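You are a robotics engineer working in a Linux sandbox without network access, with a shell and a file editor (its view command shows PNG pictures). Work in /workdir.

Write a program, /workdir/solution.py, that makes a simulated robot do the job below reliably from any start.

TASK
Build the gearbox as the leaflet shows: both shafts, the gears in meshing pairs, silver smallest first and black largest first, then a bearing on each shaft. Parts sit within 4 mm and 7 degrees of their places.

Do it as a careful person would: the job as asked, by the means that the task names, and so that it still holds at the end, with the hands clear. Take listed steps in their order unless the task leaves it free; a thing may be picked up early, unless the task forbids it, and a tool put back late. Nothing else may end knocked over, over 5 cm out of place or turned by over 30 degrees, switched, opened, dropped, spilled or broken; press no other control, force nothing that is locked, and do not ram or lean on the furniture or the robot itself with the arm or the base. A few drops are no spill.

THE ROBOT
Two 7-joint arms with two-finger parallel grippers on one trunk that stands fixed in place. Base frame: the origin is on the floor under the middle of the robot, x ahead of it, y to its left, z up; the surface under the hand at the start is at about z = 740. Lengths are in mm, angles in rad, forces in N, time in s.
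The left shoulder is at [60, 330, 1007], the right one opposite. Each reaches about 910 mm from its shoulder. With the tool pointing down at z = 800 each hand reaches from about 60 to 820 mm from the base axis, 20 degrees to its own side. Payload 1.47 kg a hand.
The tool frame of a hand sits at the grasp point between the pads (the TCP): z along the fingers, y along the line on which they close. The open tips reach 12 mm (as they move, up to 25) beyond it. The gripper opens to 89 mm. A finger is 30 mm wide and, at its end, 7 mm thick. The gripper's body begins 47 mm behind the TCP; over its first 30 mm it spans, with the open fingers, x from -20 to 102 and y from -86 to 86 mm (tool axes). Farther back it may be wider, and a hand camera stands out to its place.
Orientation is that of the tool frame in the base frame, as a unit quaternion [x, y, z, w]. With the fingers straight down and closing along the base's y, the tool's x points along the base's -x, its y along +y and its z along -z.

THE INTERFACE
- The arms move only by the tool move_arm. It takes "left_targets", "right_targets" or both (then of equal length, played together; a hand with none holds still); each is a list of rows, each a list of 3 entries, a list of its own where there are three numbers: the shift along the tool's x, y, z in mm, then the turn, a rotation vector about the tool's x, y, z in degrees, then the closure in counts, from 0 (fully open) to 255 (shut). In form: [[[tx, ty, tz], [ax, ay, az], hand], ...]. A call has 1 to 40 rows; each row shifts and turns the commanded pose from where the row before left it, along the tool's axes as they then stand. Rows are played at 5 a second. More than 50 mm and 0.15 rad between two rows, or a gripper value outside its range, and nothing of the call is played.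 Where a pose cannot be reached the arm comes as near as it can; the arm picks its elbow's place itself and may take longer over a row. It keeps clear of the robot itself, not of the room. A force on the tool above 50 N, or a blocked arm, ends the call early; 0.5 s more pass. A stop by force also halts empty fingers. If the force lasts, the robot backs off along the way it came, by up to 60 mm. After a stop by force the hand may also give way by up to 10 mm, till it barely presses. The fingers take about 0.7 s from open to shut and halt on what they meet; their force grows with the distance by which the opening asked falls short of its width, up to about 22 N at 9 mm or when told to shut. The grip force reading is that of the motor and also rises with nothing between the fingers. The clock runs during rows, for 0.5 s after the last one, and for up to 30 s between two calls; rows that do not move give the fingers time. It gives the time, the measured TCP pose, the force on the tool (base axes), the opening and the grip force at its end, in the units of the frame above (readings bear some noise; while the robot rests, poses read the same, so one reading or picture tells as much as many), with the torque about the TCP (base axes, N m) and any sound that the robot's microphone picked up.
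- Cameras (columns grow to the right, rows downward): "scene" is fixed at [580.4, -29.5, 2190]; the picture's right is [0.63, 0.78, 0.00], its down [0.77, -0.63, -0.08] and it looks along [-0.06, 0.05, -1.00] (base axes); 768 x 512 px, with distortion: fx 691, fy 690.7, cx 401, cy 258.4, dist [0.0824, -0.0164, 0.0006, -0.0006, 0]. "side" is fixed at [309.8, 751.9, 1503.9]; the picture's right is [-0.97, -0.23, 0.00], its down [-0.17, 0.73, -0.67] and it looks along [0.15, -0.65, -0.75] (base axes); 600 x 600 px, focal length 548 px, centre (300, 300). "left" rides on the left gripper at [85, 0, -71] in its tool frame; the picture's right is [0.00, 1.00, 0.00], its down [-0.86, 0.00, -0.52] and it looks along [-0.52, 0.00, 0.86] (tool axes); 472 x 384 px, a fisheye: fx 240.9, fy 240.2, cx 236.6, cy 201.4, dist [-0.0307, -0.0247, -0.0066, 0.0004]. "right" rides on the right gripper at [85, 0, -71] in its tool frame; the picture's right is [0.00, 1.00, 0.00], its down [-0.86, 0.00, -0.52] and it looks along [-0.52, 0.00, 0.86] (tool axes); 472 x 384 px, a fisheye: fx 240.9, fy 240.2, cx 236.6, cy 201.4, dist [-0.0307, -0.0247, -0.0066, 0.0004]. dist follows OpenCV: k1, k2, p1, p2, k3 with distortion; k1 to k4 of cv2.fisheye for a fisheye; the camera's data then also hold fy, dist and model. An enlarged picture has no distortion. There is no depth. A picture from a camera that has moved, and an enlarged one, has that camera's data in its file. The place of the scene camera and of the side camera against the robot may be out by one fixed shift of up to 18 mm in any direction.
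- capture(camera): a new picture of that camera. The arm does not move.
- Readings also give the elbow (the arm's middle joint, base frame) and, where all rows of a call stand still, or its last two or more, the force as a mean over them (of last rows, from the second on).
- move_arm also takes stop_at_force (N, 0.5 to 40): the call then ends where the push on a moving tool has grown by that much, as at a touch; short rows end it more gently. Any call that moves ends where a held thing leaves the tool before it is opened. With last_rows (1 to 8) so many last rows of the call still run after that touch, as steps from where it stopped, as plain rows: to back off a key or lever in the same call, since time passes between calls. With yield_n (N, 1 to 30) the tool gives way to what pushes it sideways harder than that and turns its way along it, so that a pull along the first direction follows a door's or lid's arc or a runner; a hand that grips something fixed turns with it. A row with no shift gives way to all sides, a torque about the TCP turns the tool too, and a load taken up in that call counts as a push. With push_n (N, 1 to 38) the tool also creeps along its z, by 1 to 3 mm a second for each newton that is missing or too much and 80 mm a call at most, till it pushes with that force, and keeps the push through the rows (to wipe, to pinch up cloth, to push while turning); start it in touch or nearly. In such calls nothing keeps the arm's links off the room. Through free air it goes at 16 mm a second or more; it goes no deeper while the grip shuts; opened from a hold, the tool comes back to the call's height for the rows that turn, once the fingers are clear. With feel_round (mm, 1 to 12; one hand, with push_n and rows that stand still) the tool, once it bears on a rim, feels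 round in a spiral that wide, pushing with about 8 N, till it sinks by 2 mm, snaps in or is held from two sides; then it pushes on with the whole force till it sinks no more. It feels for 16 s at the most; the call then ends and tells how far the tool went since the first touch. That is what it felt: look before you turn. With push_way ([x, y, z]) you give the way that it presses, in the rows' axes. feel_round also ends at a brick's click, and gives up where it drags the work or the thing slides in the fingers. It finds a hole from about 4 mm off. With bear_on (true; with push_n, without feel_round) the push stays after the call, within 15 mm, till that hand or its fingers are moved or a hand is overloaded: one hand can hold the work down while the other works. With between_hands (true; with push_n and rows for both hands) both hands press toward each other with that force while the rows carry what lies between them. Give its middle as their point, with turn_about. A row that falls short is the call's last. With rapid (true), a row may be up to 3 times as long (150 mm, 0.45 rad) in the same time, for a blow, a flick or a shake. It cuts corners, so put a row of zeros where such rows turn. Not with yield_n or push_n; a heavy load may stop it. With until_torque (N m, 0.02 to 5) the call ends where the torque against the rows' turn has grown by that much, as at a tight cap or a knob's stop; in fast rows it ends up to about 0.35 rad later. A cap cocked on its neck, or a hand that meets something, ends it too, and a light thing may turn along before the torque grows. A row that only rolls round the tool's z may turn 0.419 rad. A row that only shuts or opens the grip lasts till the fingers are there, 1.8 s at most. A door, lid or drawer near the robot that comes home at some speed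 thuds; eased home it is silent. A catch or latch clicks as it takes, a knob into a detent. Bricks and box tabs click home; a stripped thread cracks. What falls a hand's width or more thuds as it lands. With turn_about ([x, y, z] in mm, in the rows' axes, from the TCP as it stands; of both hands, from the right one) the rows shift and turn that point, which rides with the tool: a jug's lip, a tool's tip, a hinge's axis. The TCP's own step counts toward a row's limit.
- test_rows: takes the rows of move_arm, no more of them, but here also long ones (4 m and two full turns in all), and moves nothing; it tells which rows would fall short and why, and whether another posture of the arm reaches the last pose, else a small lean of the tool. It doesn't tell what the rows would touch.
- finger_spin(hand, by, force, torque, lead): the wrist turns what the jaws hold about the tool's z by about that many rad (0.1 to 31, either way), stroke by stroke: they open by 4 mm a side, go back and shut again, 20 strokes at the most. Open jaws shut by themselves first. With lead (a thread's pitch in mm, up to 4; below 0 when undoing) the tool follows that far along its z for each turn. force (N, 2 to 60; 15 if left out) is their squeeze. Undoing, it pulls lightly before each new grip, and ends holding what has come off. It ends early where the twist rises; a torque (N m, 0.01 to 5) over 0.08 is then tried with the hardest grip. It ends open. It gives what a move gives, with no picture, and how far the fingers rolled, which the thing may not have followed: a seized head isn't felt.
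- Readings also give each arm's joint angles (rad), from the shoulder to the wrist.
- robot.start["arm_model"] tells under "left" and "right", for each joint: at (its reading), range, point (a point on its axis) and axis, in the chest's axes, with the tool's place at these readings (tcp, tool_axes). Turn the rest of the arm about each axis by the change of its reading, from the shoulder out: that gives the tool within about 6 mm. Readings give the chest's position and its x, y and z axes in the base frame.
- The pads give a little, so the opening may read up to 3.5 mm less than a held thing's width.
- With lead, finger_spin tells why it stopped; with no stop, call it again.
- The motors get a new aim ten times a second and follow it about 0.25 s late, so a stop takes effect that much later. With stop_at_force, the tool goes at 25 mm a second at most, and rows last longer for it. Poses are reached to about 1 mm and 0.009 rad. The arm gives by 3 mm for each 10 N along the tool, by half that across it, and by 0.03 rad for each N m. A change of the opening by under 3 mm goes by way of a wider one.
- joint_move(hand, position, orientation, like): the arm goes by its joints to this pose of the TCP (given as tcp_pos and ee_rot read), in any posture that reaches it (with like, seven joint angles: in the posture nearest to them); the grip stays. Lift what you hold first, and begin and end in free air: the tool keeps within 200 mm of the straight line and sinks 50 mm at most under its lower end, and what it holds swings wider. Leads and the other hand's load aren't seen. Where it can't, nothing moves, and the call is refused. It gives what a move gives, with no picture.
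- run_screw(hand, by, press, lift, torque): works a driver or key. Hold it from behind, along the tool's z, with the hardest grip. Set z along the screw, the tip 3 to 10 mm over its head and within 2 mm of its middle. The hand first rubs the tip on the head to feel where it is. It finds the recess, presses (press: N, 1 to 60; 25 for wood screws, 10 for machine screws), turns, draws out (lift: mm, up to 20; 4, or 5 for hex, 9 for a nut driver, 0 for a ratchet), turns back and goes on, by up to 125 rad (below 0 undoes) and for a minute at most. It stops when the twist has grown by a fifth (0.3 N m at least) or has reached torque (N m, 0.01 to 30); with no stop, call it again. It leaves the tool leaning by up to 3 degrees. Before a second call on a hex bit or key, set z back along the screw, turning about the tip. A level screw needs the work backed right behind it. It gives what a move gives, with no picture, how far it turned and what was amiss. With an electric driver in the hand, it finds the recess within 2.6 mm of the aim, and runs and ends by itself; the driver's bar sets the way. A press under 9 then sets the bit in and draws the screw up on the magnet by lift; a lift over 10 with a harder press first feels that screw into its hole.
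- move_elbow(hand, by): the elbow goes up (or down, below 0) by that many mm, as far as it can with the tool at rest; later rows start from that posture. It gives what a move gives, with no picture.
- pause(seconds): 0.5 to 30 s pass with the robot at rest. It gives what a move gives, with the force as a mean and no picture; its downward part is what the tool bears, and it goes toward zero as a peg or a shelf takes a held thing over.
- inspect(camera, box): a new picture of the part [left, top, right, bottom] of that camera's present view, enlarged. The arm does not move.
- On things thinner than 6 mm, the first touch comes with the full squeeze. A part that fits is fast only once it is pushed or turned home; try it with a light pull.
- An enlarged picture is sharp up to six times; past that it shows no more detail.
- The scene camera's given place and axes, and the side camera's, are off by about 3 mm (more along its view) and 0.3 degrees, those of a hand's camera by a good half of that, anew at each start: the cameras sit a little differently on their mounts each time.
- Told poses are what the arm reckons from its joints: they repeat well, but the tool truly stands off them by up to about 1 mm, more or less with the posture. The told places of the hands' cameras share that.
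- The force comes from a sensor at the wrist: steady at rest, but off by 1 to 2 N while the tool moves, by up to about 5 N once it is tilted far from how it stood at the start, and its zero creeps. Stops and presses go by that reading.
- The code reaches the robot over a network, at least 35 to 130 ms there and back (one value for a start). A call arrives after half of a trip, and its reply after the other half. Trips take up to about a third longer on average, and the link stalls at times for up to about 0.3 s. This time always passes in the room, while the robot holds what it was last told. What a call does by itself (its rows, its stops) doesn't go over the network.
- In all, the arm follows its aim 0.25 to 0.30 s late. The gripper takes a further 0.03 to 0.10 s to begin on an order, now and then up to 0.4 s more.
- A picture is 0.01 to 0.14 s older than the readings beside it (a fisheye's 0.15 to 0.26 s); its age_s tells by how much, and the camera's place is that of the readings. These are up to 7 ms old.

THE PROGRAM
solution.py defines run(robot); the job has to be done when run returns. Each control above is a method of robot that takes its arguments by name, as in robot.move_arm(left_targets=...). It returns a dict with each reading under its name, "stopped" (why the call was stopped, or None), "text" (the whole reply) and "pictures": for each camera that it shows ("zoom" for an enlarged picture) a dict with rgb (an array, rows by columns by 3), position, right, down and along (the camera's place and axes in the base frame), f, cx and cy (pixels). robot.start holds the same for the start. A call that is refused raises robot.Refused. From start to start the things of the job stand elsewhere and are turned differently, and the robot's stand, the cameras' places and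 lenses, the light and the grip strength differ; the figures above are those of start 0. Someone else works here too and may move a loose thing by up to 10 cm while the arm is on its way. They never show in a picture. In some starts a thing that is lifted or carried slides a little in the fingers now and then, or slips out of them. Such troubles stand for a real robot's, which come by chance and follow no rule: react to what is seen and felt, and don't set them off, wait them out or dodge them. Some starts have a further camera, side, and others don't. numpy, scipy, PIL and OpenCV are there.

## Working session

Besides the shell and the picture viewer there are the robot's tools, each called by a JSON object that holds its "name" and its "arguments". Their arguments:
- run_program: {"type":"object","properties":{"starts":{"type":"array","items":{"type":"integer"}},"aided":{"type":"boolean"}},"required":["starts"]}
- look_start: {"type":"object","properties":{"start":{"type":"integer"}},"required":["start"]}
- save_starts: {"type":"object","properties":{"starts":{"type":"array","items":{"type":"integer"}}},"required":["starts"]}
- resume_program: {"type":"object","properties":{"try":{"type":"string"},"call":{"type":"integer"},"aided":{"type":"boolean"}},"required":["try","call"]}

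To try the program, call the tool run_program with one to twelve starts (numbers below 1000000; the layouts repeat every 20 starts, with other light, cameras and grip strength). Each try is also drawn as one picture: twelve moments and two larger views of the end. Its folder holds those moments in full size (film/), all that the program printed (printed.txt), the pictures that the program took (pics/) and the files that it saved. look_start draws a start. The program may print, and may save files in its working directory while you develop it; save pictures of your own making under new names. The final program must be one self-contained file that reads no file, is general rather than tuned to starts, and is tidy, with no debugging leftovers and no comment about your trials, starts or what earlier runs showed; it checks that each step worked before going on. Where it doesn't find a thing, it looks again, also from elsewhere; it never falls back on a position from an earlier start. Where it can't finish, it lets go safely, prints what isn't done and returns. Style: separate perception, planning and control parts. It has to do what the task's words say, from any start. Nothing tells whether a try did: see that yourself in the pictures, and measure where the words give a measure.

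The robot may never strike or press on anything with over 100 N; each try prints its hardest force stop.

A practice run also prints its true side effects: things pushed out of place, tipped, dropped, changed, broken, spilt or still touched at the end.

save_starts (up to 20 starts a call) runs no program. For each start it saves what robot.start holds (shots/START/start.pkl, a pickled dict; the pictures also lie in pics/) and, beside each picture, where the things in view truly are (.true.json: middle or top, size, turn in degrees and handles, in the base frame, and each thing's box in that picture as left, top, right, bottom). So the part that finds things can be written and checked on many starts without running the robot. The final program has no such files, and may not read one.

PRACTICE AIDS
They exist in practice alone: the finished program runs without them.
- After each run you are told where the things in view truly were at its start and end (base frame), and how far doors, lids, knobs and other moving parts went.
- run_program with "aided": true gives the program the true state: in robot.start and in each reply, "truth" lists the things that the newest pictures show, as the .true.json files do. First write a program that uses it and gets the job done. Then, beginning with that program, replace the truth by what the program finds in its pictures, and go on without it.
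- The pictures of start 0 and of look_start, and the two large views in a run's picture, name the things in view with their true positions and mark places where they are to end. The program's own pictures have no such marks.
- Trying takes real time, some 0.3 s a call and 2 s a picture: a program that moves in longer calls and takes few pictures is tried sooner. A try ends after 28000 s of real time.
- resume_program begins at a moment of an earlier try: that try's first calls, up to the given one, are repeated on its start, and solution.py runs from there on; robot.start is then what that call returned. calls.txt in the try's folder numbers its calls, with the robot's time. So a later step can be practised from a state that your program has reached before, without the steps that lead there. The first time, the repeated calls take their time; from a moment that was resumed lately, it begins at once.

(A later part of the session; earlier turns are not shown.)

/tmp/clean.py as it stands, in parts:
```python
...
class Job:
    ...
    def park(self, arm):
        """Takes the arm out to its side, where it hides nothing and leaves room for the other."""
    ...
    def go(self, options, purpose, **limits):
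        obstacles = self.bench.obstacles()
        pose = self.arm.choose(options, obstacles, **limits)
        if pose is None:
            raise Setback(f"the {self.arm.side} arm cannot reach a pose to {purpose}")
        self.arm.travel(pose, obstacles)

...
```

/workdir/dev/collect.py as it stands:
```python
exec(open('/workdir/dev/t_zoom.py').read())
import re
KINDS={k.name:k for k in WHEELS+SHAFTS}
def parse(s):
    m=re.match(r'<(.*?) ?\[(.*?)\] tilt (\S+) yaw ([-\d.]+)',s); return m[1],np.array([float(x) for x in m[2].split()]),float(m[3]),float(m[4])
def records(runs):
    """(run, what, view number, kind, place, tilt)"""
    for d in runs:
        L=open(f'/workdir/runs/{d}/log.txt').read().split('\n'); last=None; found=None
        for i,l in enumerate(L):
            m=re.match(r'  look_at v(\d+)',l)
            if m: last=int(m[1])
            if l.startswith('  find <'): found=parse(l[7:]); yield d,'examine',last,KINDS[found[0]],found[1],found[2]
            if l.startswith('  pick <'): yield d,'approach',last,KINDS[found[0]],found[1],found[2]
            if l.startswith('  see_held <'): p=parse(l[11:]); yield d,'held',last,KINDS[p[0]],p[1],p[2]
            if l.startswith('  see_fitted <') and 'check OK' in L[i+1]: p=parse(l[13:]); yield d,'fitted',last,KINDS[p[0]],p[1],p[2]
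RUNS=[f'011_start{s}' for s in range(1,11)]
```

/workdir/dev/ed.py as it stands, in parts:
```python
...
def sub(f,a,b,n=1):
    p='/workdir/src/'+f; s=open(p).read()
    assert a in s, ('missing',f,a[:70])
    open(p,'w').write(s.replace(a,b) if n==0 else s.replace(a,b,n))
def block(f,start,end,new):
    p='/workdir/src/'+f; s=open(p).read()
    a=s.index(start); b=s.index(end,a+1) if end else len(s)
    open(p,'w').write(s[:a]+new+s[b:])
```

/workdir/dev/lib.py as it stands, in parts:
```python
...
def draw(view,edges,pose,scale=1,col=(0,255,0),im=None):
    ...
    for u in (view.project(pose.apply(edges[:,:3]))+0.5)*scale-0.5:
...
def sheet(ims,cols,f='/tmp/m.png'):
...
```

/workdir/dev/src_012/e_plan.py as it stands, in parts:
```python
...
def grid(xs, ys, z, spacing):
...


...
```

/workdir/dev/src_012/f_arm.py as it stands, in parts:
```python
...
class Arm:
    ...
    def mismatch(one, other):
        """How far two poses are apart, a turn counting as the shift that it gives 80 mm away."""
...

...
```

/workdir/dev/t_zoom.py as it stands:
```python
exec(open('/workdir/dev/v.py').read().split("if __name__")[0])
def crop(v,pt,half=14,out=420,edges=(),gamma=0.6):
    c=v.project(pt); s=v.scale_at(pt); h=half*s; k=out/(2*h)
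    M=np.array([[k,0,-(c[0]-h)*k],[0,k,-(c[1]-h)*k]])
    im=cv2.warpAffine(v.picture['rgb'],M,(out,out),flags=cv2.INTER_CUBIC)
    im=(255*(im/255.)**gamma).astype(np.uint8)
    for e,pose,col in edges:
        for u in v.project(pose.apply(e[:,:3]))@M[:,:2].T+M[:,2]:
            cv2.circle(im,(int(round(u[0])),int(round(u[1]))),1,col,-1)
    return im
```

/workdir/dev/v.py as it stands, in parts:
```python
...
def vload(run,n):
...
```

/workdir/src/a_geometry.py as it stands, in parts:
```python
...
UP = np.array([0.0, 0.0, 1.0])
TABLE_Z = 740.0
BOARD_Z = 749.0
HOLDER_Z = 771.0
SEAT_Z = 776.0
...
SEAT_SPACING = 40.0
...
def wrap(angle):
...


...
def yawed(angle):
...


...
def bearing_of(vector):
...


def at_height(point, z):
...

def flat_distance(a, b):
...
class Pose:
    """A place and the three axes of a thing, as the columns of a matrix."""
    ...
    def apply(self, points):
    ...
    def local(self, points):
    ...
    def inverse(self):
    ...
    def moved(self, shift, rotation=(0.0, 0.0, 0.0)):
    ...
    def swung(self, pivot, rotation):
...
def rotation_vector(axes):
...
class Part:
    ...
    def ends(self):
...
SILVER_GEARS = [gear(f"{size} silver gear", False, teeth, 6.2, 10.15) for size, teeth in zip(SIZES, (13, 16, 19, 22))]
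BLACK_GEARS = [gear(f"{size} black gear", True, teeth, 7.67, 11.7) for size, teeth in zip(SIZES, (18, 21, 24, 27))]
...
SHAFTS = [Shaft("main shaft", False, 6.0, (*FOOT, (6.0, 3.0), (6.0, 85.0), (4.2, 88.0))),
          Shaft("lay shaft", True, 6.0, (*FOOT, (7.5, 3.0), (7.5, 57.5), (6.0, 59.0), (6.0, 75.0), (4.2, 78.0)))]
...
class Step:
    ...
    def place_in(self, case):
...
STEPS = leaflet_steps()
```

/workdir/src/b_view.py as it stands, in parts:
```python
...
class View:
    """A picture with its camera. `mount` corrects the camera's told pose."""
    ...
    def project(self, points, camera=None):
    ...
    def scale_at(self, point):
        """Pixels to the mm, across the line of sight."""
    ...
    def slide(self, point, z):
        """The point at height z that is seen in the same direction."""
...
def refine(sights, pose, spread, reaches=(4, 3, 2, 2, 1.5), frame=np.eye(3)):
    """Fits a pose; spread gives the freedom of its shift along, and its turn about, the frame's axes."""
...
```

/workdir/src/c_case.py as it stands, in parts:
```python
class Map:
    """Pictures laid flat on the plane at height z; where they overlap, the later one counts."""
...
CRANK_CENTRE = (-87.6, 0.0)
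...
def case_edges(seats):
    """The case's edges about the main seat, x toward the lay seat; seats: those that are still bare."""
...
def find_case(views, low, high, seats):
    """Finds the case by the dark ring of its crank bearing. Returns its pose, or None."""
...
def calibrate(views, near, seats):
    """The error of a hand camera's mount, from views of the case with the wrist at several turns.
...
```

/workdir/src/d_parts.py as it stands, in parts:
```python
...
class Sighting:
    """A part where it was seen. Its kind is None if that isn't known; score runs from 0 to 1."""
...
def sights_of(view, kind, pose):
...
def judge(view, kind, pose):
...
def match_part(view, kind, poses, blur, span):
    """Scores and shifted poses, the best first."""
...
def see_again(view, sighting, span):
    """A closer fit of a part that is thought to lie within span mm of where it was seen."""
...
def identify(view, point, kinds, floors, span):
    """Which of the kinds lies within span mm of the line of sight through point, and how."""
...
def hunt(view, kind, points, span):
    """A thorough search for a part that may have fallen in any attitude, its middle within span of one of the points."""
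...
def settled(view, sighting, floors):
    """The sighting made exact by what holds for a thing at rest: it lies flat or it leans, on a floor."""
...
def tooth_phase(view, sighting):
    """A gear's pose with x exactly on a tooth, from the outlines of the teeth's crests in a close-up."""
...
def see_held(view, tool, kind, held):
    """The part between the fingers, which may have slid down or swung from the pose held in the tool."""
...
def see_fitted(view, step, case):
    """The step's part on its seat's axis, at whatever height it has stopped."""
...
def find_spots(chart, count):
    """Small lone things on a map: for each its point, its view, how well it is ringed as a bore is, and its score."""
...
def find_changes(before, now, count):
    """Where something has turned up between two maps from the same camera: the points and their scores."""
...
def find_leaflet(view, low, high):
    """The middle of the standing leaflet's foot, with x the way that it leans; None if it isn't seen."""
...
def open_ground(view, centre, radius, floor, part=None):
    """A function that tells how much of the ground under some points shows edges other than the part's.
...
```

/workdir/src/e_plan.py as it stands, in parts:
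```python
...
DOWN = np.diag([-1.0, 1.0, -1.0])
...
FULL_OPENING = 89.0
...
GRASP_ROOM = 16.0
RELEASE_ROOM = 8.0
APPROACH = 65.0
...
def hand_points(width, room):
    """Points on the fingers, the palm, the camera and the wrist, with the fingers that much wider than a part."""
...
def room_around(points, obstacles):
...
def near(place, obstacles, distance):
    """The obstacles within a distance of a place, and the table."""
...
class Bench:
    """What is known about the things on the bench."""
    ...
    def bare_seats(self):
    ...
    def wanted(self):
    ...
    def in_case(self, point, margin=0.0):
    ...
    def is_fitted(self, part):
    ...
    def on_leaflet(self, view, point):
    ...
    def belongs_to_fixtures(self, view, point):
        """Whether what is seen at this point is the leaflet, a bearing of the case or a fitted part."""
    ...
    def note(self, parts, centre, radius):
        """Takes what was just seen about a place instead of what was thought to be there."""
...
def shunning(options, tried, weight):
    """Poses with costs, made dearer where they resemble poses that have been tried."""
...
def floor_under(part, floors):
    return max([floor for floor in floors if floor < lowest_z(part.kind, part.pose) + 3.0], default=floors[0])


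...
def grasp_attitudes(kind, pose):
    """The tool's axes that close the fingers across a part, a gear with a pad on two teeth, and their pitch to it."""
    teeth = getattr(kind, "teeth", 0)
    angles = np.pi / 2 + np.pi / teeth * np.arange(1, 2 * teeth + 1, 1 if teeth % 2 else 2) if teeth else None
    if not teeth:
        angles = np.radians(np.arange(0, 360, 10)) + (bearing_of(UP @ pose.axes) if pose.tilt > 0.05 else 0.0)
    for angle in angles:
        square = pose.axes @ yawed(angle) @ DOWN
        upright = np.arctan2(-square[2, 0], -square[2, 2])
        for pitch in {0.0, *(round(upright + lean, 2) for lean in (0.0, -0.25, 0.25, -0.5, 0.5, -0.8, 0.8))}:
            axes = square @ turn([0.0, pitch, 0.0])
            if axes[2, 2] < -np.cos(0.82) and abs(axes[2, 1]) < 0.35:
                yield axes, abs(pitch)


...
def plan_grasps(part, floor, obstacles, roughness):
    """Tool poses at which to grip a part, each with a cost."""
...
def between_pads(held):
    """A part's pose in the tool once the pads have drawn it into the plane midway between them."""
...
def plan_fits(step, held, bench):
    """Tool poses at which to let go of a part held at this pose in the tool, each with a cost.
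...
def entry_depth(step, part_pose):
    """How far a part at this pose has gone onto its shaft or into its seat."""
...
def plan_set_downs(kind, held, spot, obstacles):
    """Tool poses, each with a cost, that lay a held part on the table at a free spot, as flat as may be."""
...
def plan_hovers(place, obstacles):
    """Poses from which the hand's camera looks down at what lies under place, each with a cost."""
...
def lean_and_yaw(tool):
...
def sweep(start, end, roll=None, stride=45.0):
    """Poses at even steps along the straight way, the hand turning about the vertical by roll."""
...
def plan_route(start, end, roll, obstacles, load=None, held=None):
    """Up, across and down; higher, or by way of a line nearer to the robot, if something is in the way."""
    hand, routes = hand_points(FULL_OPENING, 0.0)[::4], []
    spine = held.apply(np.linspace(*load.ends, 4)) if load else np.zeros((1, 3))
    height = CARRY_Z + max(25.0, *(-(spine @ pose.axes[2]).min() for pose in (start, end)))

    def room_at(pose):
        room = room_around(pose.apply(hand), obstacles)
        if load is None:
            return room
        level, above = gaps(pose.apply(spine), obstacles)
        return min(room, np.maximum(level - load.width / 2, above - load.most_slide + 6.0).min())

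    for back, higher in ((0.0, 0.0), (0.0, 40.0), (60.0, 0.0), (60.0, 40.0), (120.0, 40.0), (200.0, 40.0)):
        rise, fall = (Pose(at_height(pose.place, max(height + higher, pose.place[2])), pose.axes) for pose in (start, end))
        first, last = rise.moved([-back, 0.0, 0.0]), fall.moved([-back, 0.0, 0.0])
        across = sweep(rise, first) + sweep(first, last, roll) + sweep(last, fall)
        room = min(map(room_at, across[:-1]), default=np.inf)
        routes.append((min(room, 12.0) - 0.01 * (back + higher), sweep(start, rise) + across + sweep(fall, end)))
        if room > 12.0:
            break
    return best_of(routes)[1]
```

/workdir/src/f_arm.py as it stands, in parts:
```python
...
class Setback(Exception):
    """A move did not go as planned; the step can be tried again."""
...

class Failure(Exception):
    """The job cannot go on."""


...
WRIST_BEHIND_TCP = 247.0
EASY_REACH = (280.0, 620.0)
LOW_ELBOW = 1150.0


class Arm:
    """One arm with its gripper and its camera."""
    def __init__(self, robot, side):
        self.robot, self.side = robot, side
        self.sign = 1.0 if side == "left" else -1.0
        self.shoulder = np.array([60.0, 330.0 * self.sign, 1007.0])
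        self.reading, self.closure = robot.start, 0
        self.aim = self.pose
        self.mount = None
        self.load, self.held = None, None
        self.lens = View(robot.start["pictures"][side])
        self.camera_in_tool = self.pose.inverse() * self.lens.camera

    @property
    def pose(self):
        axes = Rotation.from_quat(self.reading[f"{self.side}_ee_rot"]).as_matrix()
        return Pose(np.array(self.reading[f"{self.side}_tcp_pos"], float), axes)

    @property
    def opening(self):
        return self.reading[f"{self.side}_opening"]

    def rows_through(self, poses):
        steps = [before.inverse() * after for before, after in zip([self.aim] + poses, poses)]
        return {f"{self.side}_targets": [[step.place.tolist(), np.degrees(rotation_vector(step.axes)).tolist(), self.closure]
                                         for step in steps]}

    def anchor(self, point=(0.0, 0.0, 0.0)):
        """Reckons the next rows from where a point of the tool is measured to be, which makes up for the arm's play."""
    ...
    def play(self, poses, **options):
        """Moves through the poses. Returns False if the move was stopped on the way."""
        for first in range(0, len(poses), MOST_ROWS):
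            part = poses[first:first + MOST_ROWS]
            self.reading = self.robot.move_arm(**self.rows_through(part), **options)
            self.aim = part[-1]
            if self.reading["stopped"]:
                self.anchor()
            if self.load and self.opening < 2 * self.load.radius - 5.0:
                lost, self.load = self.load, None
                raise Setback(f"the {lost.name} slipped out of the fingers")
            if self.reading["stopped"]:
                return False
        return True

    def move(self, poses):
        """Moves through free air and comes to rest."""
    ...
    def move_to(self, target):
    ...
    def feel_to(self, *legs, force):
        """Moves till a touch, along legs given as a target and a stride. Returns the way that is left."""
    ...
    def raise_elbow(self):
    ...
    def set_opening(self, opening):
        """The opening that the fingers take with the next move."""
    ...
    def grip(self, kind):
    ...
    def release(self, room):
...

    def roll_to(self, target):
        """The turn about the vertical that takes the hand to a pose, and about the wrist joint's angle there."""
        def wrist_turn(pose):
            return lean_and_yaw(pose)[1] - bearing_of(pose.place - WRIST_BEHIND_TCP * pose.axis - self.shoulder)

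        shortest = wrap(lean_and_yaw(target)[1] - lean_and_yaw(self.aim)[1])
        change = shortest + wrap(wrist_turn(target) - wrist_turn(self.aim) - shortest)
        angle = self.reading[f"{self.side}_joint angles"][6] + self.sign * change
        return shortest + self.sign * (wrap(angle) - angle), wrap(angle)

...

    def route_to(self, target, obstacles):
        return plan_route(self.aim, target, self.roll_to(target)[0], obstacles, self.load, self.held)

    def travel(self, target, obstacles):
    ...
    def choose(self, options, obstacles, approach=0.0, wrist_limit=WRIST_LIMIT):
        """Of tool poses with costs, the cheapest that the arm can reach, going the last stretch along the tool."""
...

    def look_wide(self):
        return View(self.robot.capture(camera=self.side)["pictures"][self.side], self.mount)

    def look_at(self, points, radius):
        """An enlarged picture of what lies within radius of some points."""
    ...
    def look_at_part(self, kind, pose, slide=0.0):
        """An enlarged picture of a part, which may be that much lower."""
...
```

```bash
cd /workdir; python3 - <<'E'
import sys; sys.path.insert(0,'/workdir/dev')
from ed import *
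f='f_arm.py'
block(f,'    def roll_to(','    def route_to(','''    def wrist_from_shoulder(self, pose):
        return pose.place - WRIST_BEHIND_TCP * pose.axis - self.shoulder

    def roll_to(self, target):
        """The turn about the vertical that takes the hand to a pose, and about the wrist joint's angle there."""
        shortest = wrap(lean_and_yaw(target)[1] - lean_and_yaw(self.aim)[1])
        swing = wrap(bearing_of(self.wrist_from_shoulder(target)) - bearing_of(self.wrist_from_shoulder(self.aim)))
        angle = self.reading[f"{self.side}_joint angles"][6] + self.sign * (shortest - swing)
        return shortest + self.sign * (wrap(angle) - angle), wrap(angle)

    def strain(self, pose):
        """A cost for a pose that takes the wrist very near to the shoulder or very far from it."""
        distance = np.linalg.norm(self.wrist_from_shoulder(pose)[:2])
        return ((distance - np.clip(distance, *EASY_REACH)) / 30.0) ** 2

''')
sub(f,'''class Failure(Exception):''','''class Lost(Setback):
    """The part left the hand, but is not known to be in its place."""


class Failure(Exception):''')
sub(f,'raise Setback(f"the {lost.name} slipped','raise Lost(f"the {lost.name} slipped')
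sub(f,'''        self.reading, self.closure = robot.start, 0
''','''        self.parking = PARKING * [1.0, self.sign, 1.0]
        self.reading, self.closure = robot.start, 0
''')
sub(f,'''LOW_ELBOW = 1150.0
''','''LOW_ELBOW = 1150.0
PARKING = np.array([200.0, 630.0, 1030.0])
''')
sub(f,'''    def rows_through(''','''    @property
    def parked(self):
        return flat_distance(self.aim.place, self.parking) < 20.0

    def rows_through(''')
sub(f,'''    def look_wide(''','''    def park(self, obstacles):
        """Takes the arm out to its side, where it hides nothing and leaves room for the other."""
        spots = [(0.0, Pose(self.parking, yawed(yaw) @ DOWN)) for yaw in np.radians(np.arange(0, 360, 15))]
        self.travel(self.choose(spots, obstacles, wrist_limit=2.5), obstacles)

    def look_wide(''')
f='e_plan.py'
sub(f,'''    hand, routes = hand_points(FULL_OPENING, 0.0)[::4], []
''','''    if mismatch(Pose(at_height(start.place, end.place[2]), start.axes), end) < 12.0:
        return sweep(start, end)
    hand, routes = hand_points(FULL_OPENING, 0.0)[::4], []
''')
sub(f,'default=floors[0])','default=TABLE_Z)')
sub(f,'''    angles = np.pi / 2 + np.pi / teeth * np.arange(1, 2 * teeth + 1, 1 if teeth % 2 else 2) if teeth else None
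    if not teeth:
''','''    if teeth:
        angles = np.pi / 2 + np.pi / teeth * np.arange(1, 2 * teeth + 1, 1 if teeth % 2 else 2)
    else:
''')
E
cat > src/g_job.py <<'E'


AREA = (np.array([160.0, -700.0]), np.array([820.0, 700.0]))
LOOK_Z = 905.0
SEARCH_Z = 1010.0
SURE = 0.33
ATTEMPTS = 12
PROBES = [(0.0, 0.0), (0.0, 0.0), (2.5, 0.0), (-2.5, 0.0), (1.2, 2.2), (-1.2, -2.2), (-1.2, 2.2), (1.2, -2.2),
          (5.0, 0.0), (-5.0, 0.0)]


def distinct(parts):
    """The sightings without those that a surer one at the same place rules out."""
    parts = sorted(parts, key=lambda part: (part.kind is None, -part.score))
    return [part for index, part in enumerate(parts)
            if all(flat_distance(part.middle, surer.middle) > 16.0 for surer in parts[:index])]


class Job:
    """Carries out the leaflet's steps, looking before and after each."""

    def __init__(self, robot):
        self.robot, self.bench = robot, Bench()
        self.arms = [Arm(robot, "left"), Arm(robot, "right")]
        self.arm = self.arms[0]
        self.scene_shift, self.first_map = None, None
        self.tried, self.unreached = [], []

    # ---- The arms ----

    def park_arms(self, but=None):
        for arm in self.arms:
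            if arm is not but and not arm.parked:
                arm.park(self.bench.obstacles())

    def take_arm(self, arm):
        """Makes this the one arm that works over the bench."""
        self.park_arms(but=arm)
        self.arm = arm
        if arm.mount is None:
            self.calibrate_camera()

    def hover(self, place, z, unlike=()):
        """Brings the camera over a place, if possible to a pose unlike the given ones."""
        arm, obstacles = self.arm, self.bench.obstacles()
        if arm.load is None:
            arm.set_opening(FULL_OPENING)
        hovers = shunning(plan_hovers(at_height(place, z), obstacles), unlike, 15.0)
        arm.travel(arm.choose(hovers, obstacles, wrist_limit=2.6), obstacles)
        arm.raise_elbow()

    def hover_with_either_arm(self, place, z):
        """Returns whether an arm got there."""
        def cost(arm):
            failures = sum(failed is arm and flat_distance(where, place) < 40.0 for failed, where in self.unreached)
            return 2000.0 * failures - arm.sign * place[1] + 160.0 * arm.parked

        for arm in sorted((arm for arm in self.arms if arm.strain(Pose(place, DOWN)) < 20.0), key=cost):
            self.take_arm(arm)
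            try:
                self.hover(place, z, self.tried)
                return True
            except OutOfReach:
                self.unreached.append((arm, place))
        return False

    def calibrate_camera(self):
        """Finds how the working hand's camera sits, from views of the case at three turns of the wrist."""
        arm, middle, views, poses = self.arm, self.bench.case.apply([-20.0, 0.0, 0.0]), [], []
        while len(views) < 3:
            self.hover(middle, LOOK_Z + 25.0, poses)
            views.append(arm.look_wide())
            poses.append(arm.aim)
        result = calibrate(views, middle[:2], self.bench.bare_seats())
        if result is None:
            raise Setback(f"the {arm.side} hand's camera did not make out the case")
        arm.mount, self.bench.case = result

    # ---- Finding things ----

    def scene_views(self):
        """The scene camera's whole picture, and enlarged tiles of the working area."""
        whole = View(self.robot.capture(camera="scene")["pictures"]["scene"])
        area = whole.project(Map([], *AREA, BOARD_Z, 20.0).points.reshape(-1, 3))
        views, size = [whole], np.rint(whole.size * 0.375)
        for corner in [np.rint((whole.size - size) * [x, y]) for x in (0.0, 0.5, 1.0) for y in (0.0, 0.5, 1.0)]:
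            if np.all((area > corner + 20) & (area < corner + size - 20), axis=1).sum() > 20:
                box = [int(value) for value in (*corner, *(corner + size))]
                views.append(View(self.robot.inspect(camera="scene", box=box)["pictures"]["zoom"]))
        return views

    def survey(self):
        """Looks over the whole bench with the arms out of the way, and notes what has turned up since the first look."""
        self.park_arms()
        views, bench, reach = self.scene_views(), self.bench, (AREA[0], AREA[1] + [200.0, 0.0])
        case = find_case(views, *AREA, bench.bare_seats())
        if self.scene_shift is None:
            if case is None:
                raise Setback("the case is not to be seen")
            bench.case, bench.leaflet = case, find_leaflet(views[0], *reach)
            self.take_arm(self.arms[0])
            self.scene_shift = bench.case.place - case.place
        elif case and flat_distance(case.place + self.scene_shift, bench.case.place) > 12.0:
            bench.case = Pose(at_height(case.place + self.scene_shift, SEAT_Z), case.axes)
        views = [View(view.picture, Pose(self.scene_shift @ view.camera.axes)) for view in views]
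        bench.leaflet = find_leaflet(views[0], *reach) or bench.leaflet
        chart = Map(views, *AREA, BOARD_Z + 10.0)
        self.first_map = self.first_map or chart
        bench.loose = self.parts_on(chart, 30)
        bench.loose += [Sighting(None, Pose(point), 1.0 + score) for point, score in find_changes(self.first_map, chart, 8)
                        if not bench.on_leaflet(views[0], point)]

    def parts_on(self, chart, count):
        """What the most striking spots on a map are."""
        bench, parts = self.bench, []
        spots = [spot for spot in find_spots(chart, 4 * count) if not bench.belongs_to_fixtures(spot[1], spot[0])]
        for point, view, ringed, salience in spots[:count]:
            floors = bench.floors(view.slide(point, SEAT_Z + 10.0))
            part = identify(view, point, bench.wanted(), floors, 3.5 if ringed > 0.45 else 9.0)
            if part.score >= SURE and not bench.is_fitted(part):
                parts.append(settled(view, part, floors))
            elif salience > 0.6 and floors[0] == TABLE_Z:
                parts.append(Sighting(None, Pose(point), 0.3 * salience))
        return distinct(parts)

    def fallen_parts(self, view, kind, place):
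        """Sightings of a part in whatever attitude about a place."""
        bench, points = self.bench, []
        for point in grid((-40, 40), (0, 40), 0.0, 40.0) + place:
            floors = bench.floors(point)
            points += [at_height(point, z) for z in np.arange(floors[0] + 12.0, floors[-1] + 20.0, 22.0)]
        return [part for part in hunt(view, kind, points, 22.0) if not bench.is_fitted(part)]

    def examine(self, lead, kind):
        """Looks for a part at a lead, from close above. Returns the part and the picture if it lies just there."""
        bench, place, radius = self.bench, lead.middle, 45.0 + 0.8 * kind.extent
        if not self.hover_with_either_arm(place, max(LOOK_Z, place[2] + 120.0)):
            bench.loose.remove(lead)
            return None
        view = self.arm.look_at(place, radius)
        parts = self.parts_on(Map([view], place - radius, place + radius, lead.pose.place[2] + 6.0, 0.7), 3)
        closer = [see_again(view, lead, 8.0)] if lead.kind else []
        if all(part.kind is not kind or part.score < 1.25 * SURE for part in parts + closer):
            closer += self.fallen_parts(view, kind, place)
        parts += [settled(view, part, bench.floors(part.middle)) for part in closer
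                  if part.score >= SURE and not bench.is_fitted(part)]
        parts = [replace(part, close_up=True) for part in distinct(parts) if part.kind]
        bench.note(parts, place, 25.0)
        for part in parts:
            if part.kind is kind and flat_distance(part.middle, place) < 25.0:
                return part, view
        self.tried.append(self.arm.aim)
        return None

    def look_around(self, place):
        """Searches the bench about a place with a hand's camera."""
        if self.hover_with_either_arm(place, SEARCH_Z):
            views = [self.arm.look_at(at_height(place, BOARD_Z) + [x, y, 0.0], 95.0) for x in (-70, 70) for y in (-70, 70)]
            self.bench.note(self.parts_on(Map(views, place - 150.0, place + 150.0, BOARD_Z + 10.0), 10), place, 120.0)

    def searches(self, kind):
        """Ever wider searches for a part; each yields how many doubtful leads are then worth a close look."""
        bench = self.bench
        expected = [lead.middle for lead in bench.leads(kind) if lead.kind is kind]
        yield 0 if expected else 4
        if expected:
            self.look_around(expected[0])
            yield 0
        self.survey()
        yield 5
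        for x in (SEAT_SPACING / 2, CRANK_CENTRE[0]) * 3:
            bench.loose.append(Sighting(None, Pose(bench.case.apply([x, 0.0, 7.0])), 2.5))
            yield 1
        yield 10
        places = [np.array([x, y, BOARD_Z]) for x in (330.0, 580.0) for y in np.arange(-500.0, 501.0, 250.0)]
        for place in sorted(places, key=lambda place: flat_distance(place, (expected + [bench.case.place])[0])):
            self.look_around(place)
            yield 1

    def find(self, kind):
        """The part as seen from close above, and the picture of it."""
        for doubtful in self.searches(kind):
            for looks in range(doubtful + 4):
                leads = [lead for lead in self.bench.leads(kind) if lead.kind is kind or looks < doubtful]
                found = leads and self.examine(leads[0], kind)
                if found:
                    return found
        raise Failure(f"the {kind.name} is not to be found")

    def find_case_again(self):
        bench, view = self.bench, self.arm.look_wide()
        edges = case_edges(bench.bare_seats())
        case, share = refine([(view, edges)], bench.case, [2.0, 2.0, 0.5, 0.0, 0.0, 0.01], (3, 2, 1.5, 1.5))
        if share < 0.4:
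            case = find_case([view], bench.case.place - 220.0, bench.case.place + 220.0, bench.bare_seats())
        if case is None:
            raise Setback("the case is not where it was")
        bench.case = Pose(at_height(case.place, SEAT_Z), case.axes)

    # ---- Handling ----

    def approach(self, part, view):
        """Brings the open fingers to just short of a part. Returns the grasp and the part as last seen."""
        arm, bench, kind = self.arm, self.bench, part.kind
        floors, obstacles = bench.floors(part.middle), bench.obstacles(but=part)
        floor = floor_under(part, floors)
        roughness = open_ground(view, part.middle, 45.0 + 0.6 * kind.extent, floor, part)
        arm.set_opening(2 * kind.radius + GRASP_ROOM)

        def in_front(grasp):
            return mismatch(arm.aim, grasp.moved(-APPROACH * grasp.axis)) < 12.0

        for looks in range(4):
            grasps = shunning(plan_grasps(part, floor, obstacles, roughness), self.tried, 12.0)
            grasp = arm.choose([(cost - 5.0 * in_front(pose), pose) for cost, pose in grasps], bench.obstacles(), APPROACH)
            if looks and in_front(grasp):
                return grasp, part
            arm.travel(grasp.moved(-APPROACH * grasp.axis), bench.obstacles())
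            view = arm.look_at_part(kind, part.pose)
            part = settled(view, see_again(view, part, 6.0), floors)
            if part.score < SURE:
                break
        self.tried.append(grasp)
        raise Setback(f"the {kind.name} does not lie as it was seen")

    def pick(self, part, view):
        arm, bench, kind = self.arm, self.bench, part.kind
        try:
            grasp, seen = self.approach(part, view)
        except OutOfReach:
            self.unreached.append((arm, part.middle))
            raise
        self.tried += [grasp, grasp * Pose(np.zeros(3), yawed(np.pi))]
        legs = [(grasp.moved(-back * grasp.axis), stride) for back, stride in ((APPROACH - 8.0, 4.0), (16.0, 5.0), (0.0, 3.0))]
        if arm.feel_to(*legs, force=5.0) > 3.0:
            raise Setback(f"the fingers met something on the way to the {kind.name}")
        if arm.reading["stopped"]:
            arm.move_to(arm.aim.moved(-1.5 * grasp.axis))
        arm.grip(kind)
        del self.tried[-2:]
        arm.held = between_pads(arm.pose.inverse() * seen.pose)
        bench.loose.remove(part)
        if isinstance(kind, Shaft) and seen.pose.place[2] == HOLDER_Z:
            bench.holders.append(seen.pose.place)
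        arm.move_to(arm.aim.moved(30.0 * UP))

    def measure_held(self):
        arm, kind = self.arm, self.arm.load
        view = arm.look_at_part(kind, arm.pose * arm.held, kind.most_slide)
        part = see_held(view, arm.pose, kind, arm.held)
        if part.score >= 0.6 * SURE:
            arm.held = arm.pose.inverse() * (tooth_phase(view, part) if kind in BLACK_GEARS else part.pose)

    def bring_over(self, step):
        """Carries the held part to above its place. Returns the tool's pose for letting go."""
        arm, obstacles = self.arm, self.bench.obstacles()
        goal = arm.choose(plan_fits(step, arm.held, self.bench), obstacles)
        rise = max(entry_depth(step, goal * arm.held) + step.kind.most_slide + 6.0, LOOK_Z - goal.place[2])
        arm.travel(goal.moved(rise * UP), obstacles)
        return goal

    def push_home(self, step, goal):
        """Lowers the held part onto its shaft or into its seat. Returns whether it is far enough in to be let go."""
        arm, kind, depth = self.arm, step.kind, entry_depth(step, goal * self.arm.held)
        if arm.feel_to((goal.moved((depth + 5.0) * UP), 5.0), force=6.0) > 2.5:
            return False
        arm.anchor(arm.held.apply(kind.ends[0]))
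        legs = [(depth + 2.0, 2.0), (depth - 6.0, 2.0), (min(13.0, depth - 6.0), 5.0), (0.0, 2.5)]
        left = arm.feel_to(*[(goal.moved(rise * UP), stride) for rise, stride in legs], force=8.0)
        if depth - left < 5.0:
            return False
        if isinstance(kind, Shaft) and left > 3.0:
            return depth - arm.feel_to((goal, 2.0), force=15.0) > 10.0
        for share in (0.3, -0.3, 0.5) if kind in BLACK_GEARS else ():
            if left > 3.0:
                turned = goal.swung((goal * arm.held).place, share * 2 * np.pi / kind.teeth * UP)
                arm.move(sweep(arm.aim, arm.aim.moved(3.0 * UP)) + [turned.moved((left + 3.0) * UP)])
                left = arm.feel_to((turned, 2.0), force=8.0)
        return True

    def fit(self, step):
        """Puts the held part in its place and lets go. After a miss it measures again and aims a little aside."""
        arm = self.arm
        for x, y in PROBES:
            if self.bring_over(step).tilt < 0.45:
                self.find_case_again()
            self.measure_held()
            goal = self.bring_over(step)
            if self.push_home(step, goal.moved(yawed(lean_and_yaw(goal)[1]) @ [x, y, 0.0])):
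                arm.release(RELEASE_ROOM)
                arm.move_to(Pose(at_height(arm.aim.place, max(LOOK_Z, step.z + 95.0)), arm.aim.axes))
                return
        raise Setback(f"the {step.kind.name} did not go into its place")

    def check(self, step):
        """Looks at the step's seat from above. Notes the part as built, or as loose if it sits too high."""
        arm, bench, kind = self.arm, self.bench, step.kind
        self.hover(step.place_in(bench.case), max(LOOK_Z, step.z + 95.0))
        self.find_case_again()
        place = step.place_in(bench.case)
        view = arm.look_at_part(kind, Pose(place + 14.0 * UP), 14.0)
        part = see_fitted(view, step, bench.case)
        if part.score >= SURE and np.linalg.norm(part.pose.place - place) < 3.5:
            bench.built[step] = tooth_phase(view, part) if kind in SILVER_GEARS else part.pose
        elif part.score >= SURE:
            bench.loose.append(replace(part, score=1.5))

    def set_down(self):
        """Lays the held part on a free spot of the bench and lets go."""
        arm, bench, kind, obstacles = self.arm, self.bench, self.arm.load, self.bench.obstacles()
        area = at_height(bench.case.place + [-20.0, 230.0 * arm.sign, 0.0], BOARD_Z + 2.0)
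        self.hover(area, SEARCH_Z)
        roughness = open_ground(arm.look_at(area, 130.0), area, 130.0, BOARD_Z)
        patch = grid((-42, 42), (0, 42), 0.0, 3.0)
        spot = min(grid((-80, 80), (0, 80), 0.0, 10.0) + area,
                   key=lambda spot: roughness(spot + patch) + 0.5 / max(1.0, room_around(spot[None], obstacles) - 45.0))
        goal = arm.choose(plan_set_downs(kind, arm.held, spot, obstacles), obstacles)
        arm.travel(goal.moved((kind.most_slide + 20.0) * UP), obstacles)
        arm.feel_to((goal.moved(-3.0 * UP), 3.0), force=4.0)
        bench.loose.append(Sighting(kind, Pose(spot), 1.0))
        arm.release(GRASP_ROOM)

    def free_hand(self):
        if self.arm.load:
            self.set_down()
        elif self.arm.aim.place[2] < LOOK_Z - 5.0:
            self.arm.release(RELEASE_ROOM)
        if self.arm.aim.place[2] < LOOK_Z - 5.0:
            self.arm.move_to(Pose(at_height(self.arm.aim.place, LOOK_Z), self.arm.aim.axes))

    # ---- The steps ----

    def recover(self, step, setback):
        """Frees the hand. A part that got away is looked for under it, and in its place if that is near."""
        bench, place = self.bench, self.arm.aim.place
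        self.free_hand()
        if isinstance(setback, Lost):
            if bench.in_case(place, 40.0):
                self.check(step)
            if step not in bench.built:
                bench.loose.append(Sighting(step.kind, Pose(at_height(place, bench.floors(place)[0] + 7.0)), 1.0))

    def fetch_and_fit(self, step):
        self.pick(*self.find(step.kind))
        self.fit(step)
        self.check(step)
        if step not in self.bench.built:
            raise Lost(f"the {step.kind.name} does not sit in its place")

    def carry_out(self, step):
        self.tried, self.unreached, setback = [], [], None
        for _ in range(ATTEMPTS):
            try:
                if setback:
                    self.recover(step, setback)
                if step not in self.bench.built:
                    self.fetch_and_fit(step)
                return
            except (Setback, self.robot.Refused) as trouble:
                print(f"{step}: {trouble}")
                setback = trouble
        raise Failure(f"the {step.kind.name} could not be fitted")

    def build(self):
        for step in STEPS:
            self.carry_out(step)


def run(robot):
    job = Job(robot)
    for stage in (job.build, job.free_hand, job.park_arms):
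        try:
            stage()
        except (Failure, Setback, robot.Refused) as trouble:
            print(f"Stopped: {trouble}")
    missing = [str(step) for step in STEPS if step not in job.bench.built]
    print("Not done: " + ", ".join(missing) if missing else "The gearbox is built.")
E
cat > dev/shim.py <<'E'


# ---- development log ----
import pickle as _pk, time as _tm
np.set_printoptions(precision=2, suppress=True, linewidth=200)
_log = open('log.txt', 'w')
_state = {'n': 0}
def _say(*a): print(*a, file=_log, flush=True)
def _fmt(x):
    if isinstance(x, Sighting): return '<%s %s tilt %.1f yaw %.1f sc %.2f>' % (x.kind.name if x.kind else None, x.pose.place, np.degrees(x.pose.tilt), np.degrees(x.pose.yaw), x.score)
    if isinstance(x, Pose): return '<%s tilt %.1f yaw %.1f>' % (x.place, np.degrees(x.tilt), np.degrees(x.yaw))
    if isinstance(x, (list, tuple)): return '[' + ', '.join(_fmt(y) for y in x) + ']'
    if isinstance(x, View): return 'view'
    return str(x)
def _wrap(owner, name, show):
    f = owner[name] if isinstance(owner, dict) else getattr(owner, name)
    def g(*a, **k):
        try: r = f(*a, **k)
        except Exception as e:
            _say('  !!', name, repr(e)); raise
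        try:
            t = show(r, *a, **k)
            if t: _say(' ', name, t)
        except Exception as e: _say('log error', name, repr(e))
        return r
    if isinstance(owner, dict): owner[name] = g
    else: setattr(owner, name, g)
def _armlog(r, a, poses, **k):
    d = a.reading; s = a.side; _state['n'] += 1
    return '%s t%.0f n%d %s err %s/%.1f j7 %.2f el %d F %s op %.1f %s' % (s[0], d['time'], len(poses), _fmt(poses[-1]), a.pose.place - poses[-1].place, np.degrees(np.linalg.norm(rotation_vector(a.pose.axes.T @ poses[-1].axes))), d[s + '_joint angles'][6], d[s + '_elbow'][2], np.round(d[s + '_ft_force']), a.opening, (d['stopped'] or '')[:130].replace('the force on the tool ', ''))
_wrap(Arm, 'play', _armlog)
_wrap(Arm, 'can_follow', lambda r, a, p: None if r else 'NO ' + _fmt(p[-1]))
_wrap(Arm, 'choose', lambda r, a, o, *x, **k: ('%d options, best %.1f, took %.1f' % (len(o), min(c for c, _ in o), [c for c, p in o if p is r][0])) if len(x) > 1 else None)
def _keep(r, a, *rest):
    _state['p'] = _state.get('p', 0) + 1
    pic = {k: v for k, v in r.picture.items()}
    _pk.dump((pic, a.mount and (a.mount.place, a.mount.axes), (a.pose.place, a.pose.axes), a.held and (a.held.place, a.held.axes)), open('v%03d.pkl' % _state['p'], 'wb'))
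    return 'v%03d' % _state['p']
_wrap(Arm, 'look_at', _keep); _wrap(Arm, 'look_wide', _keep)
_wrap(Job, 'parts_on', lambda r, *a: _fmt(r))
_wrap(Job, 'fallen_parts', lambda r, j, v, k, p: '%s at %s %s' % (k.name, p, _fmt(sorted(r, key=lambda s: -s.score)[:3])))
_wrap(globals(), 'find_changes', lambda r, *a: str([(np.round(p[:2]).tolist(), round(s, 2)) for p, s in r]))
_wrap(Job, 'survey', lambda r, j: 'case %s leaflet %s shift %s' % (_fmt(j.bench.case), _fmt(j.bench.leaflet), j.scene_shift))
_wrap(Job, 'calibrate_camera', lambda r, j: _fmt(j.arm.mount) + _fmt(j.bench.case))
_wrap(Job, 'examine', lambda r, j, l, k: None if r else 'nothing at ' + _fmt(l))
_wrap(Job, 'find', lambda r, *a: _fmt(r[0]))
_wrap(Job, 'approach', lambda r, *a: _fmt(r))
_wrap(Job, 'find_case_again', lambda r, j: _fmt(j.bench.case))
_wrap(Job, 'measure_held', lambda r, j: _fmt(j.arm.held))
_wrap(Job, 'pick', lambda r, j, *a: _fmt(j.arm.held))
_wrap(Job, 'push_home', lambda r, *a: None if r else 'MISS')
_wrap(Job, 'set_down', lambda r, *a: 'done')
_wrap(Job, 'check', lambda r, j, s: 'FAILED' if s not in j.bench.built else 'OK %s %s off %s cpu %.0f' % (s, _fmt(j.bench.built[s]), j.bench.built[s].place - s.place_in(j.bench.case), _tm.process_time()))
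for _n in ('see_held', 'see_fitted'): _wrap(globals(), _n, lambda r, *a: _fmt(r))
E
sed -i 's/KINDS={k.name:k for k in WHEELS+SHAFTS}/KINDS={s.kind.name:s.kind for s in STEPS}/' dev/collect.py
dev/build.sh
cat > /tmp/t1.py <<'E'
exec(open('/workdir/dev/collect.py').read())
import collections
t0=time.time()
for run,what,n,kind,place,tilt in records(RUNS):
    if what!='held': continue
    if not isinstance(kind,Shaft) and int(run.split('start')[1])>4: continue
    v,t,h=vload(run,n)
    if isinstance(kind,Shaft) and h.tilt>0.02: continue
    t1=time.time(); p=see_held(v,t,kind,h); r=t.inverse()*p.pose
    print(run[4:],n,kind.name[:14].ljust(14),'d',np.round(r.place-h.place,1),'dtilt %.1f'%np.degrees(np.linalg.norm(r.axis-h.axis)),'sc %.2f'%p.score,'%.1fs'%(time.time()-t1))
E
python3 /tmp/t1.py
```

```text
1765 solution.py
start1 7 main shaft     d [ 0.   0.5 -0. ] dtilt 0.0 sc 0.45 0.3s
start1 17 lay shaft      d [-0.2  0.6  0.4] dtilt 0.0 sc 0.50 0.3s
start1 22 smallest silve d [-0.1  1.2  0.2] dtilt 0.0 sc 0.62 0.1s
start1 27 largest black  d [0.1 0.3 1. ] dtilt 0.0 sc 0.50 0.2s
start1 32 small silver g d [-0.   0.2  0. ] dtilt 0.0 sc 0.60 0.1s
start1 37 large black ge d [0.  0.7 0.1] dtilt 0.0 sc 0.54 0.2s
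start1 42 large silver g d [ 0.1 -0.6  1.2] dtilt 0.0 sc 0.65 0.2s
start1 47 small black ge d [-0.   0.2  0.3] dtilt 0.0 sc 0.56 0.2s
start1 52 largest silver d [0.  0.8 0.8] dtilt 0.0 sc 0.63 0.2s
start1 57 smallest black d [0.  0.4 0.1] dtilt 0.0 sc 0.55 0.1s
start1 62 ball bearing   d [ 0.1 -0.1  0.4] dtilt 0.0 sc 0.96 0.1s
start1 67 ball bearing   d [-0.1  0.9 -0.3] dtilt 0.0 sc 0.82 0.2s
start2 7 main shaft     d [-0.3  0.2 -0.2] dtilt 0.0 sc 0.36 0.3s
start2 15 lay shaft      d [ 0.1  0.5 -0.2] dtilt 0.0 sc 0.46 0.4s
start2 21 smallest silve d [0.1 0.  1.2] dtilt 0.0 sc 0.61 0.1s
start2 26 largest black  d [-0.1  0.7 -0.5] dtilt 0.0 sc 0.57 0.2s
start2 31 small silver g d [-0.2  0.2 -1.8] dtilt 0.0 sc 0.57 0.1s
start2 36 large black ge d [-0.1  0.9  0.1] dtilt 0.0 sc 0.59 0.2s
start2 41 large silver g d [0.  0.3 0.2] dtilt 0.0 sc 0.52 0.2s
start2 46 small black ge d [-0.1  0.7 -0.2] dtilt 0.0 sc 0.54 0.2s
start2 51 largest silver d [ 0.  -0.  -0.3] dtilt 0.0 sc 0.42 0.2s
start2 63 smallest black d [-0.   0.3  0.6] dtilt 0.0 sc 0.53 0.1s
start3 7 main shaft     d [0.1 0.6 0.2] dtilt 0.0 sc 0.46 0.3s
start3 15 lay shaft      d [-0.1 -0.2  0.5] dtilt 0.0 sc 0.46 0.4s
start3 20 smallest silve d [-0.  -0.1 -0.3] dtilt 0.0 sc 0.51 0.1s
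start3 25 largest black  d [ 0.  -0.1  0.5] dtilt 0.0 sc 0.48 0.2s
start3 30 small silver g d [-0.  -0.1  0. ] dtilt 0.0 sc 0.59 0.1s
start3 35 large black ge d [-0.  -0.3 -0. ] dtilt 0.0 sc 0.52 0.2s
start3 40 large silver g d [-0.1  0.3 -0.9] dtilt 0.0 sc 0.66 0.2s
start3 45 small black ge d [ 0.1 -0.2  0.6] dtilt 0.0 sc 0.58 0.2s
start3 50 largest silver d [ 0.  -0.1  0.1] dtilt 0.0 sc 0.61 0.2s
start4 17 main shaft     d [0.2 0.6 1.2] dtilt 0.0 sc 0.62 0.3s
start4 22 lay shaft      d [-0.8 -0.5  0.9] dtilt 0.0 sc 0.39 0.4s
start4 27 smallest silve d [-0.1  0.1  0.2] dtilt 0.0 sc 0.56 0.1s
start4 39 largest black  d [-0.1 -0.8  0.4] dtilt 0.0 sc 0.46 0.2s
start4 44 small silver g d [-0.1  0.7  0.4] dtilt 0.0 sc 0.57 0.1s
start4 49 large black ge d [-0.1 -1.  -0.2] dtilt 0.0 sc 0.44 0.2s
start4 55 large silver g d [0.  0.8 0.7] dtilt 0.0 sc 0.63 0.2s
start4 61 small black ge d [ 0.  -0.8  1.4] dtilt 0.0 sc 0.54 0.2s
start4 66 largest silver d [0.2 0.6 6.3] dtilt 0.0 sc 0.59 0.2s
start4 71 smallest black d [-0.  -0.5  0.7] dtilt 0.0 sc 0.49 0.1s
start4 76 ball bearing   d [-0.1  0.   1.1] dtilt 0.0 sc 0.94 0.2s
start5 7 main shaft     d [0.1 0.6 0.8] dtilt 0.0 sc 0.51 0.3s
start5 9 main shaft     d [ 0.2 -0.3 -0.3] dtilt 0.0 sc 0.52 0.3s
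start5 17 lay shaft      d [-0.3  0.4 -0.3] dtilt 0.0 sc 0.41 0.4s
start5 19 lay shaft      d [ 0.6 -0.   0.3] dtilt 0.0 sc 0.44 0.4s
start5 21 lay shaft      d [10.8  0.2 -2.9] dtilt 20.7 sc 0.43 0.3s
start6 15 main shaft     d [0.1 0.  1. ] dtilt 0.0 sc 0.46 0.3s
start6 20 lay shaft      d [-0.1  1.3  0.3] dtilt 0.0 sc 0.45 0.3s
start7 15 main shaft     d [0.1 0.1 0.8] dtilt 0.0 sc 0.41 0.3s
start7 20 lay shaft      d [-0.3  0.7  0.4] dtilt 0.0 sc 0.38 0.3s
start8 7 main shaft     d [-1.5  0.8  5.1] dtilt 0.0 sc 0.31 0.3s
start9 7 main shaft     d [0.3 0.3 0.4] dtilt 0.0 sc 0.40 0.3s
start9 9 main shaft     d [1.1 0.2 0.1] dtilt 0.0 sc 0.36 0.3s
start9 18 lay shaft      d [-0.  -0.3 30.7] dtilt 0.0 sc 0.34 0.4s
start10 7 main shaft     d [-0.2  1.   0.2] dtilt 0.0 sc 0.38 0.3s
start10 9 main shaft     d [ 0.5 -0.5  0.7] dtilt 0.0 sc 0.32 0.3s
start10 17 lay shaft      d [-0.5  0.4 -0.4] dtilt 0.0 sc 0.46 0.4s
```

```bash
cd /workdir; cat > /tmp/t2.py <<'E'
exec(open('/workdir/dev/collect.py').read())
ims=[]
for run,n,k in (('011_start8',7,0),('011_start9',18,1),('011_start5',21,1)):
    v,t,h=vload(run,n); kind=SHAFTS[k]
    p=see_held(v,t,kind,h)
    im=cv2.resize(v.picture['rgb'],None,fx=1.2,fy=1.2); im=(255*(im/255.)**0.7).astype(np.uint8)
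    ims.append(draw(v,kind.edges(p.pose.local(v.camera.place),0.7),p.pose,1.2,(0,255,0),im))
sheet(ims,3)
E
python3 /tmp/t2.py; grep -n -A3 "pick <" runs/011_start8/log.txt | head -12 | cut -c1-200
```

```text
22:  pick <[ 0.59  0.   62.8 ] tilt 0.3 yaw 10.2>
23-  play l t54 n14 <[ 431.93 -196.72  905.  ] tilt 0.3 yaw 69.8> err [-0.13 -0.38  0.1 ]/0.1 j7 2.27 el 1202 F [ 0.  0. -1.] op 11.6 
24-  look_wide v006
25-  find_case_again <[ 432.66 -196.79  776.  ] tilt 0.0 yaw -100.4>
```

View /tmp/m.png

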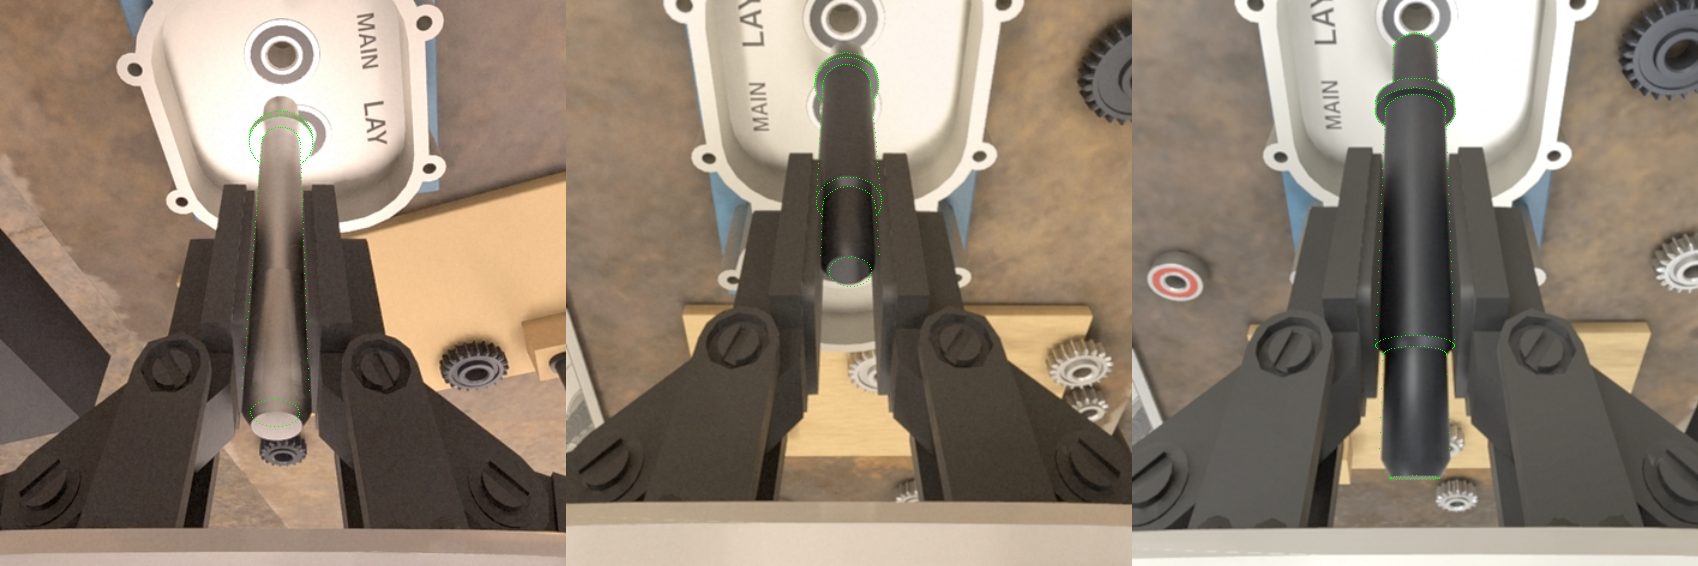

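```bash
cd /workdir; cat > /tmp/t3.py <<'E'
exec(open('/workdir/dev/collect.py').read())
v,t,h=vload('011_start8',7); kind=SHAFTS[0]
exp=t*h
poses=[exp.moved(-s*UP) for s in np.arange(-3,48,3)]
for sc,p in match_part(v,kind,poses,0.45,3.0)[:9]:
    q=refine(sights_of(v,kind,p),p,[2,1.5,3,0,0,0],np.linspace(v.scale_at(p.place),1.5,5),t.axes)
    print('%.2f'%sc,(t.inverse()*p).place-h.place,'->',(t.inverse()*q[0]).place-h.place,'share %.2f'%q[1],'%.2f'%judge(v,kind,q[0]).score)
p=exp
for k in range(2):
    q=refine(sights_of(v,kind,p),p,[2,1.5,3,0,0,0],np.linspace(4,1.5,5),t.axes); p=q[0]
    print('exp ->',(t.inverse()*q[0]).place-h.place,'share %.2f'%q[1],'%.2f'%judge(v,kind,q[0]).score)
print(v.scale_at(exp.place))
e=kind.edges(p.local(v.camera.place),1.2)
sheet([crop(v,p.apply([0,0,z]),22,520,[(e,p,(0,255,0))]) for z in (0,45,85)],3)
E
python3 /tmp/t3.py
```

```text
0.50 [-1.51  1.11  2.  ] -> [-1.49  0.75  1.72] share 0.40 0.17
0.48 [ 2.1   0.35 -1.58] -> [ 1.78  0.58 -0.97] share 0.55 0.25
0.46 [-2.41  1.14  7.4 ] -> [-3.23  0.82  7.85] share 0.56 0.31
0.43 [0.9  0.36 0.61] -> [0.51 0.65 1.2 ] share 0.61 0.21
0.42 [-0.6   1.12  5.61] -> [-2.05  0.74  5.89] share 0.55 0.24
0.40 [-2.4   1.17 13.4 ] -> [-2.93  0.91 14.32] share 0.39 0.14
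0.39 [-2.41  1.52 10.4 ] -> [-2.97  0.87 10.46] share 0.45 0.17
0.36 [-2.4   1.19 16.4 ] -> [-2.3   0.89 16.51] share 0.40 0.12
0.31 [-2.08  0.89 28.6 ] -> [-2.58  0.85 28.04] share 0.36 0.12
exp -> [1.11 0.61 0.09] share 0.55 0.23
exp -> [1.1  0.61 0.15] share 0.57 0.22
2.702498657992691
```

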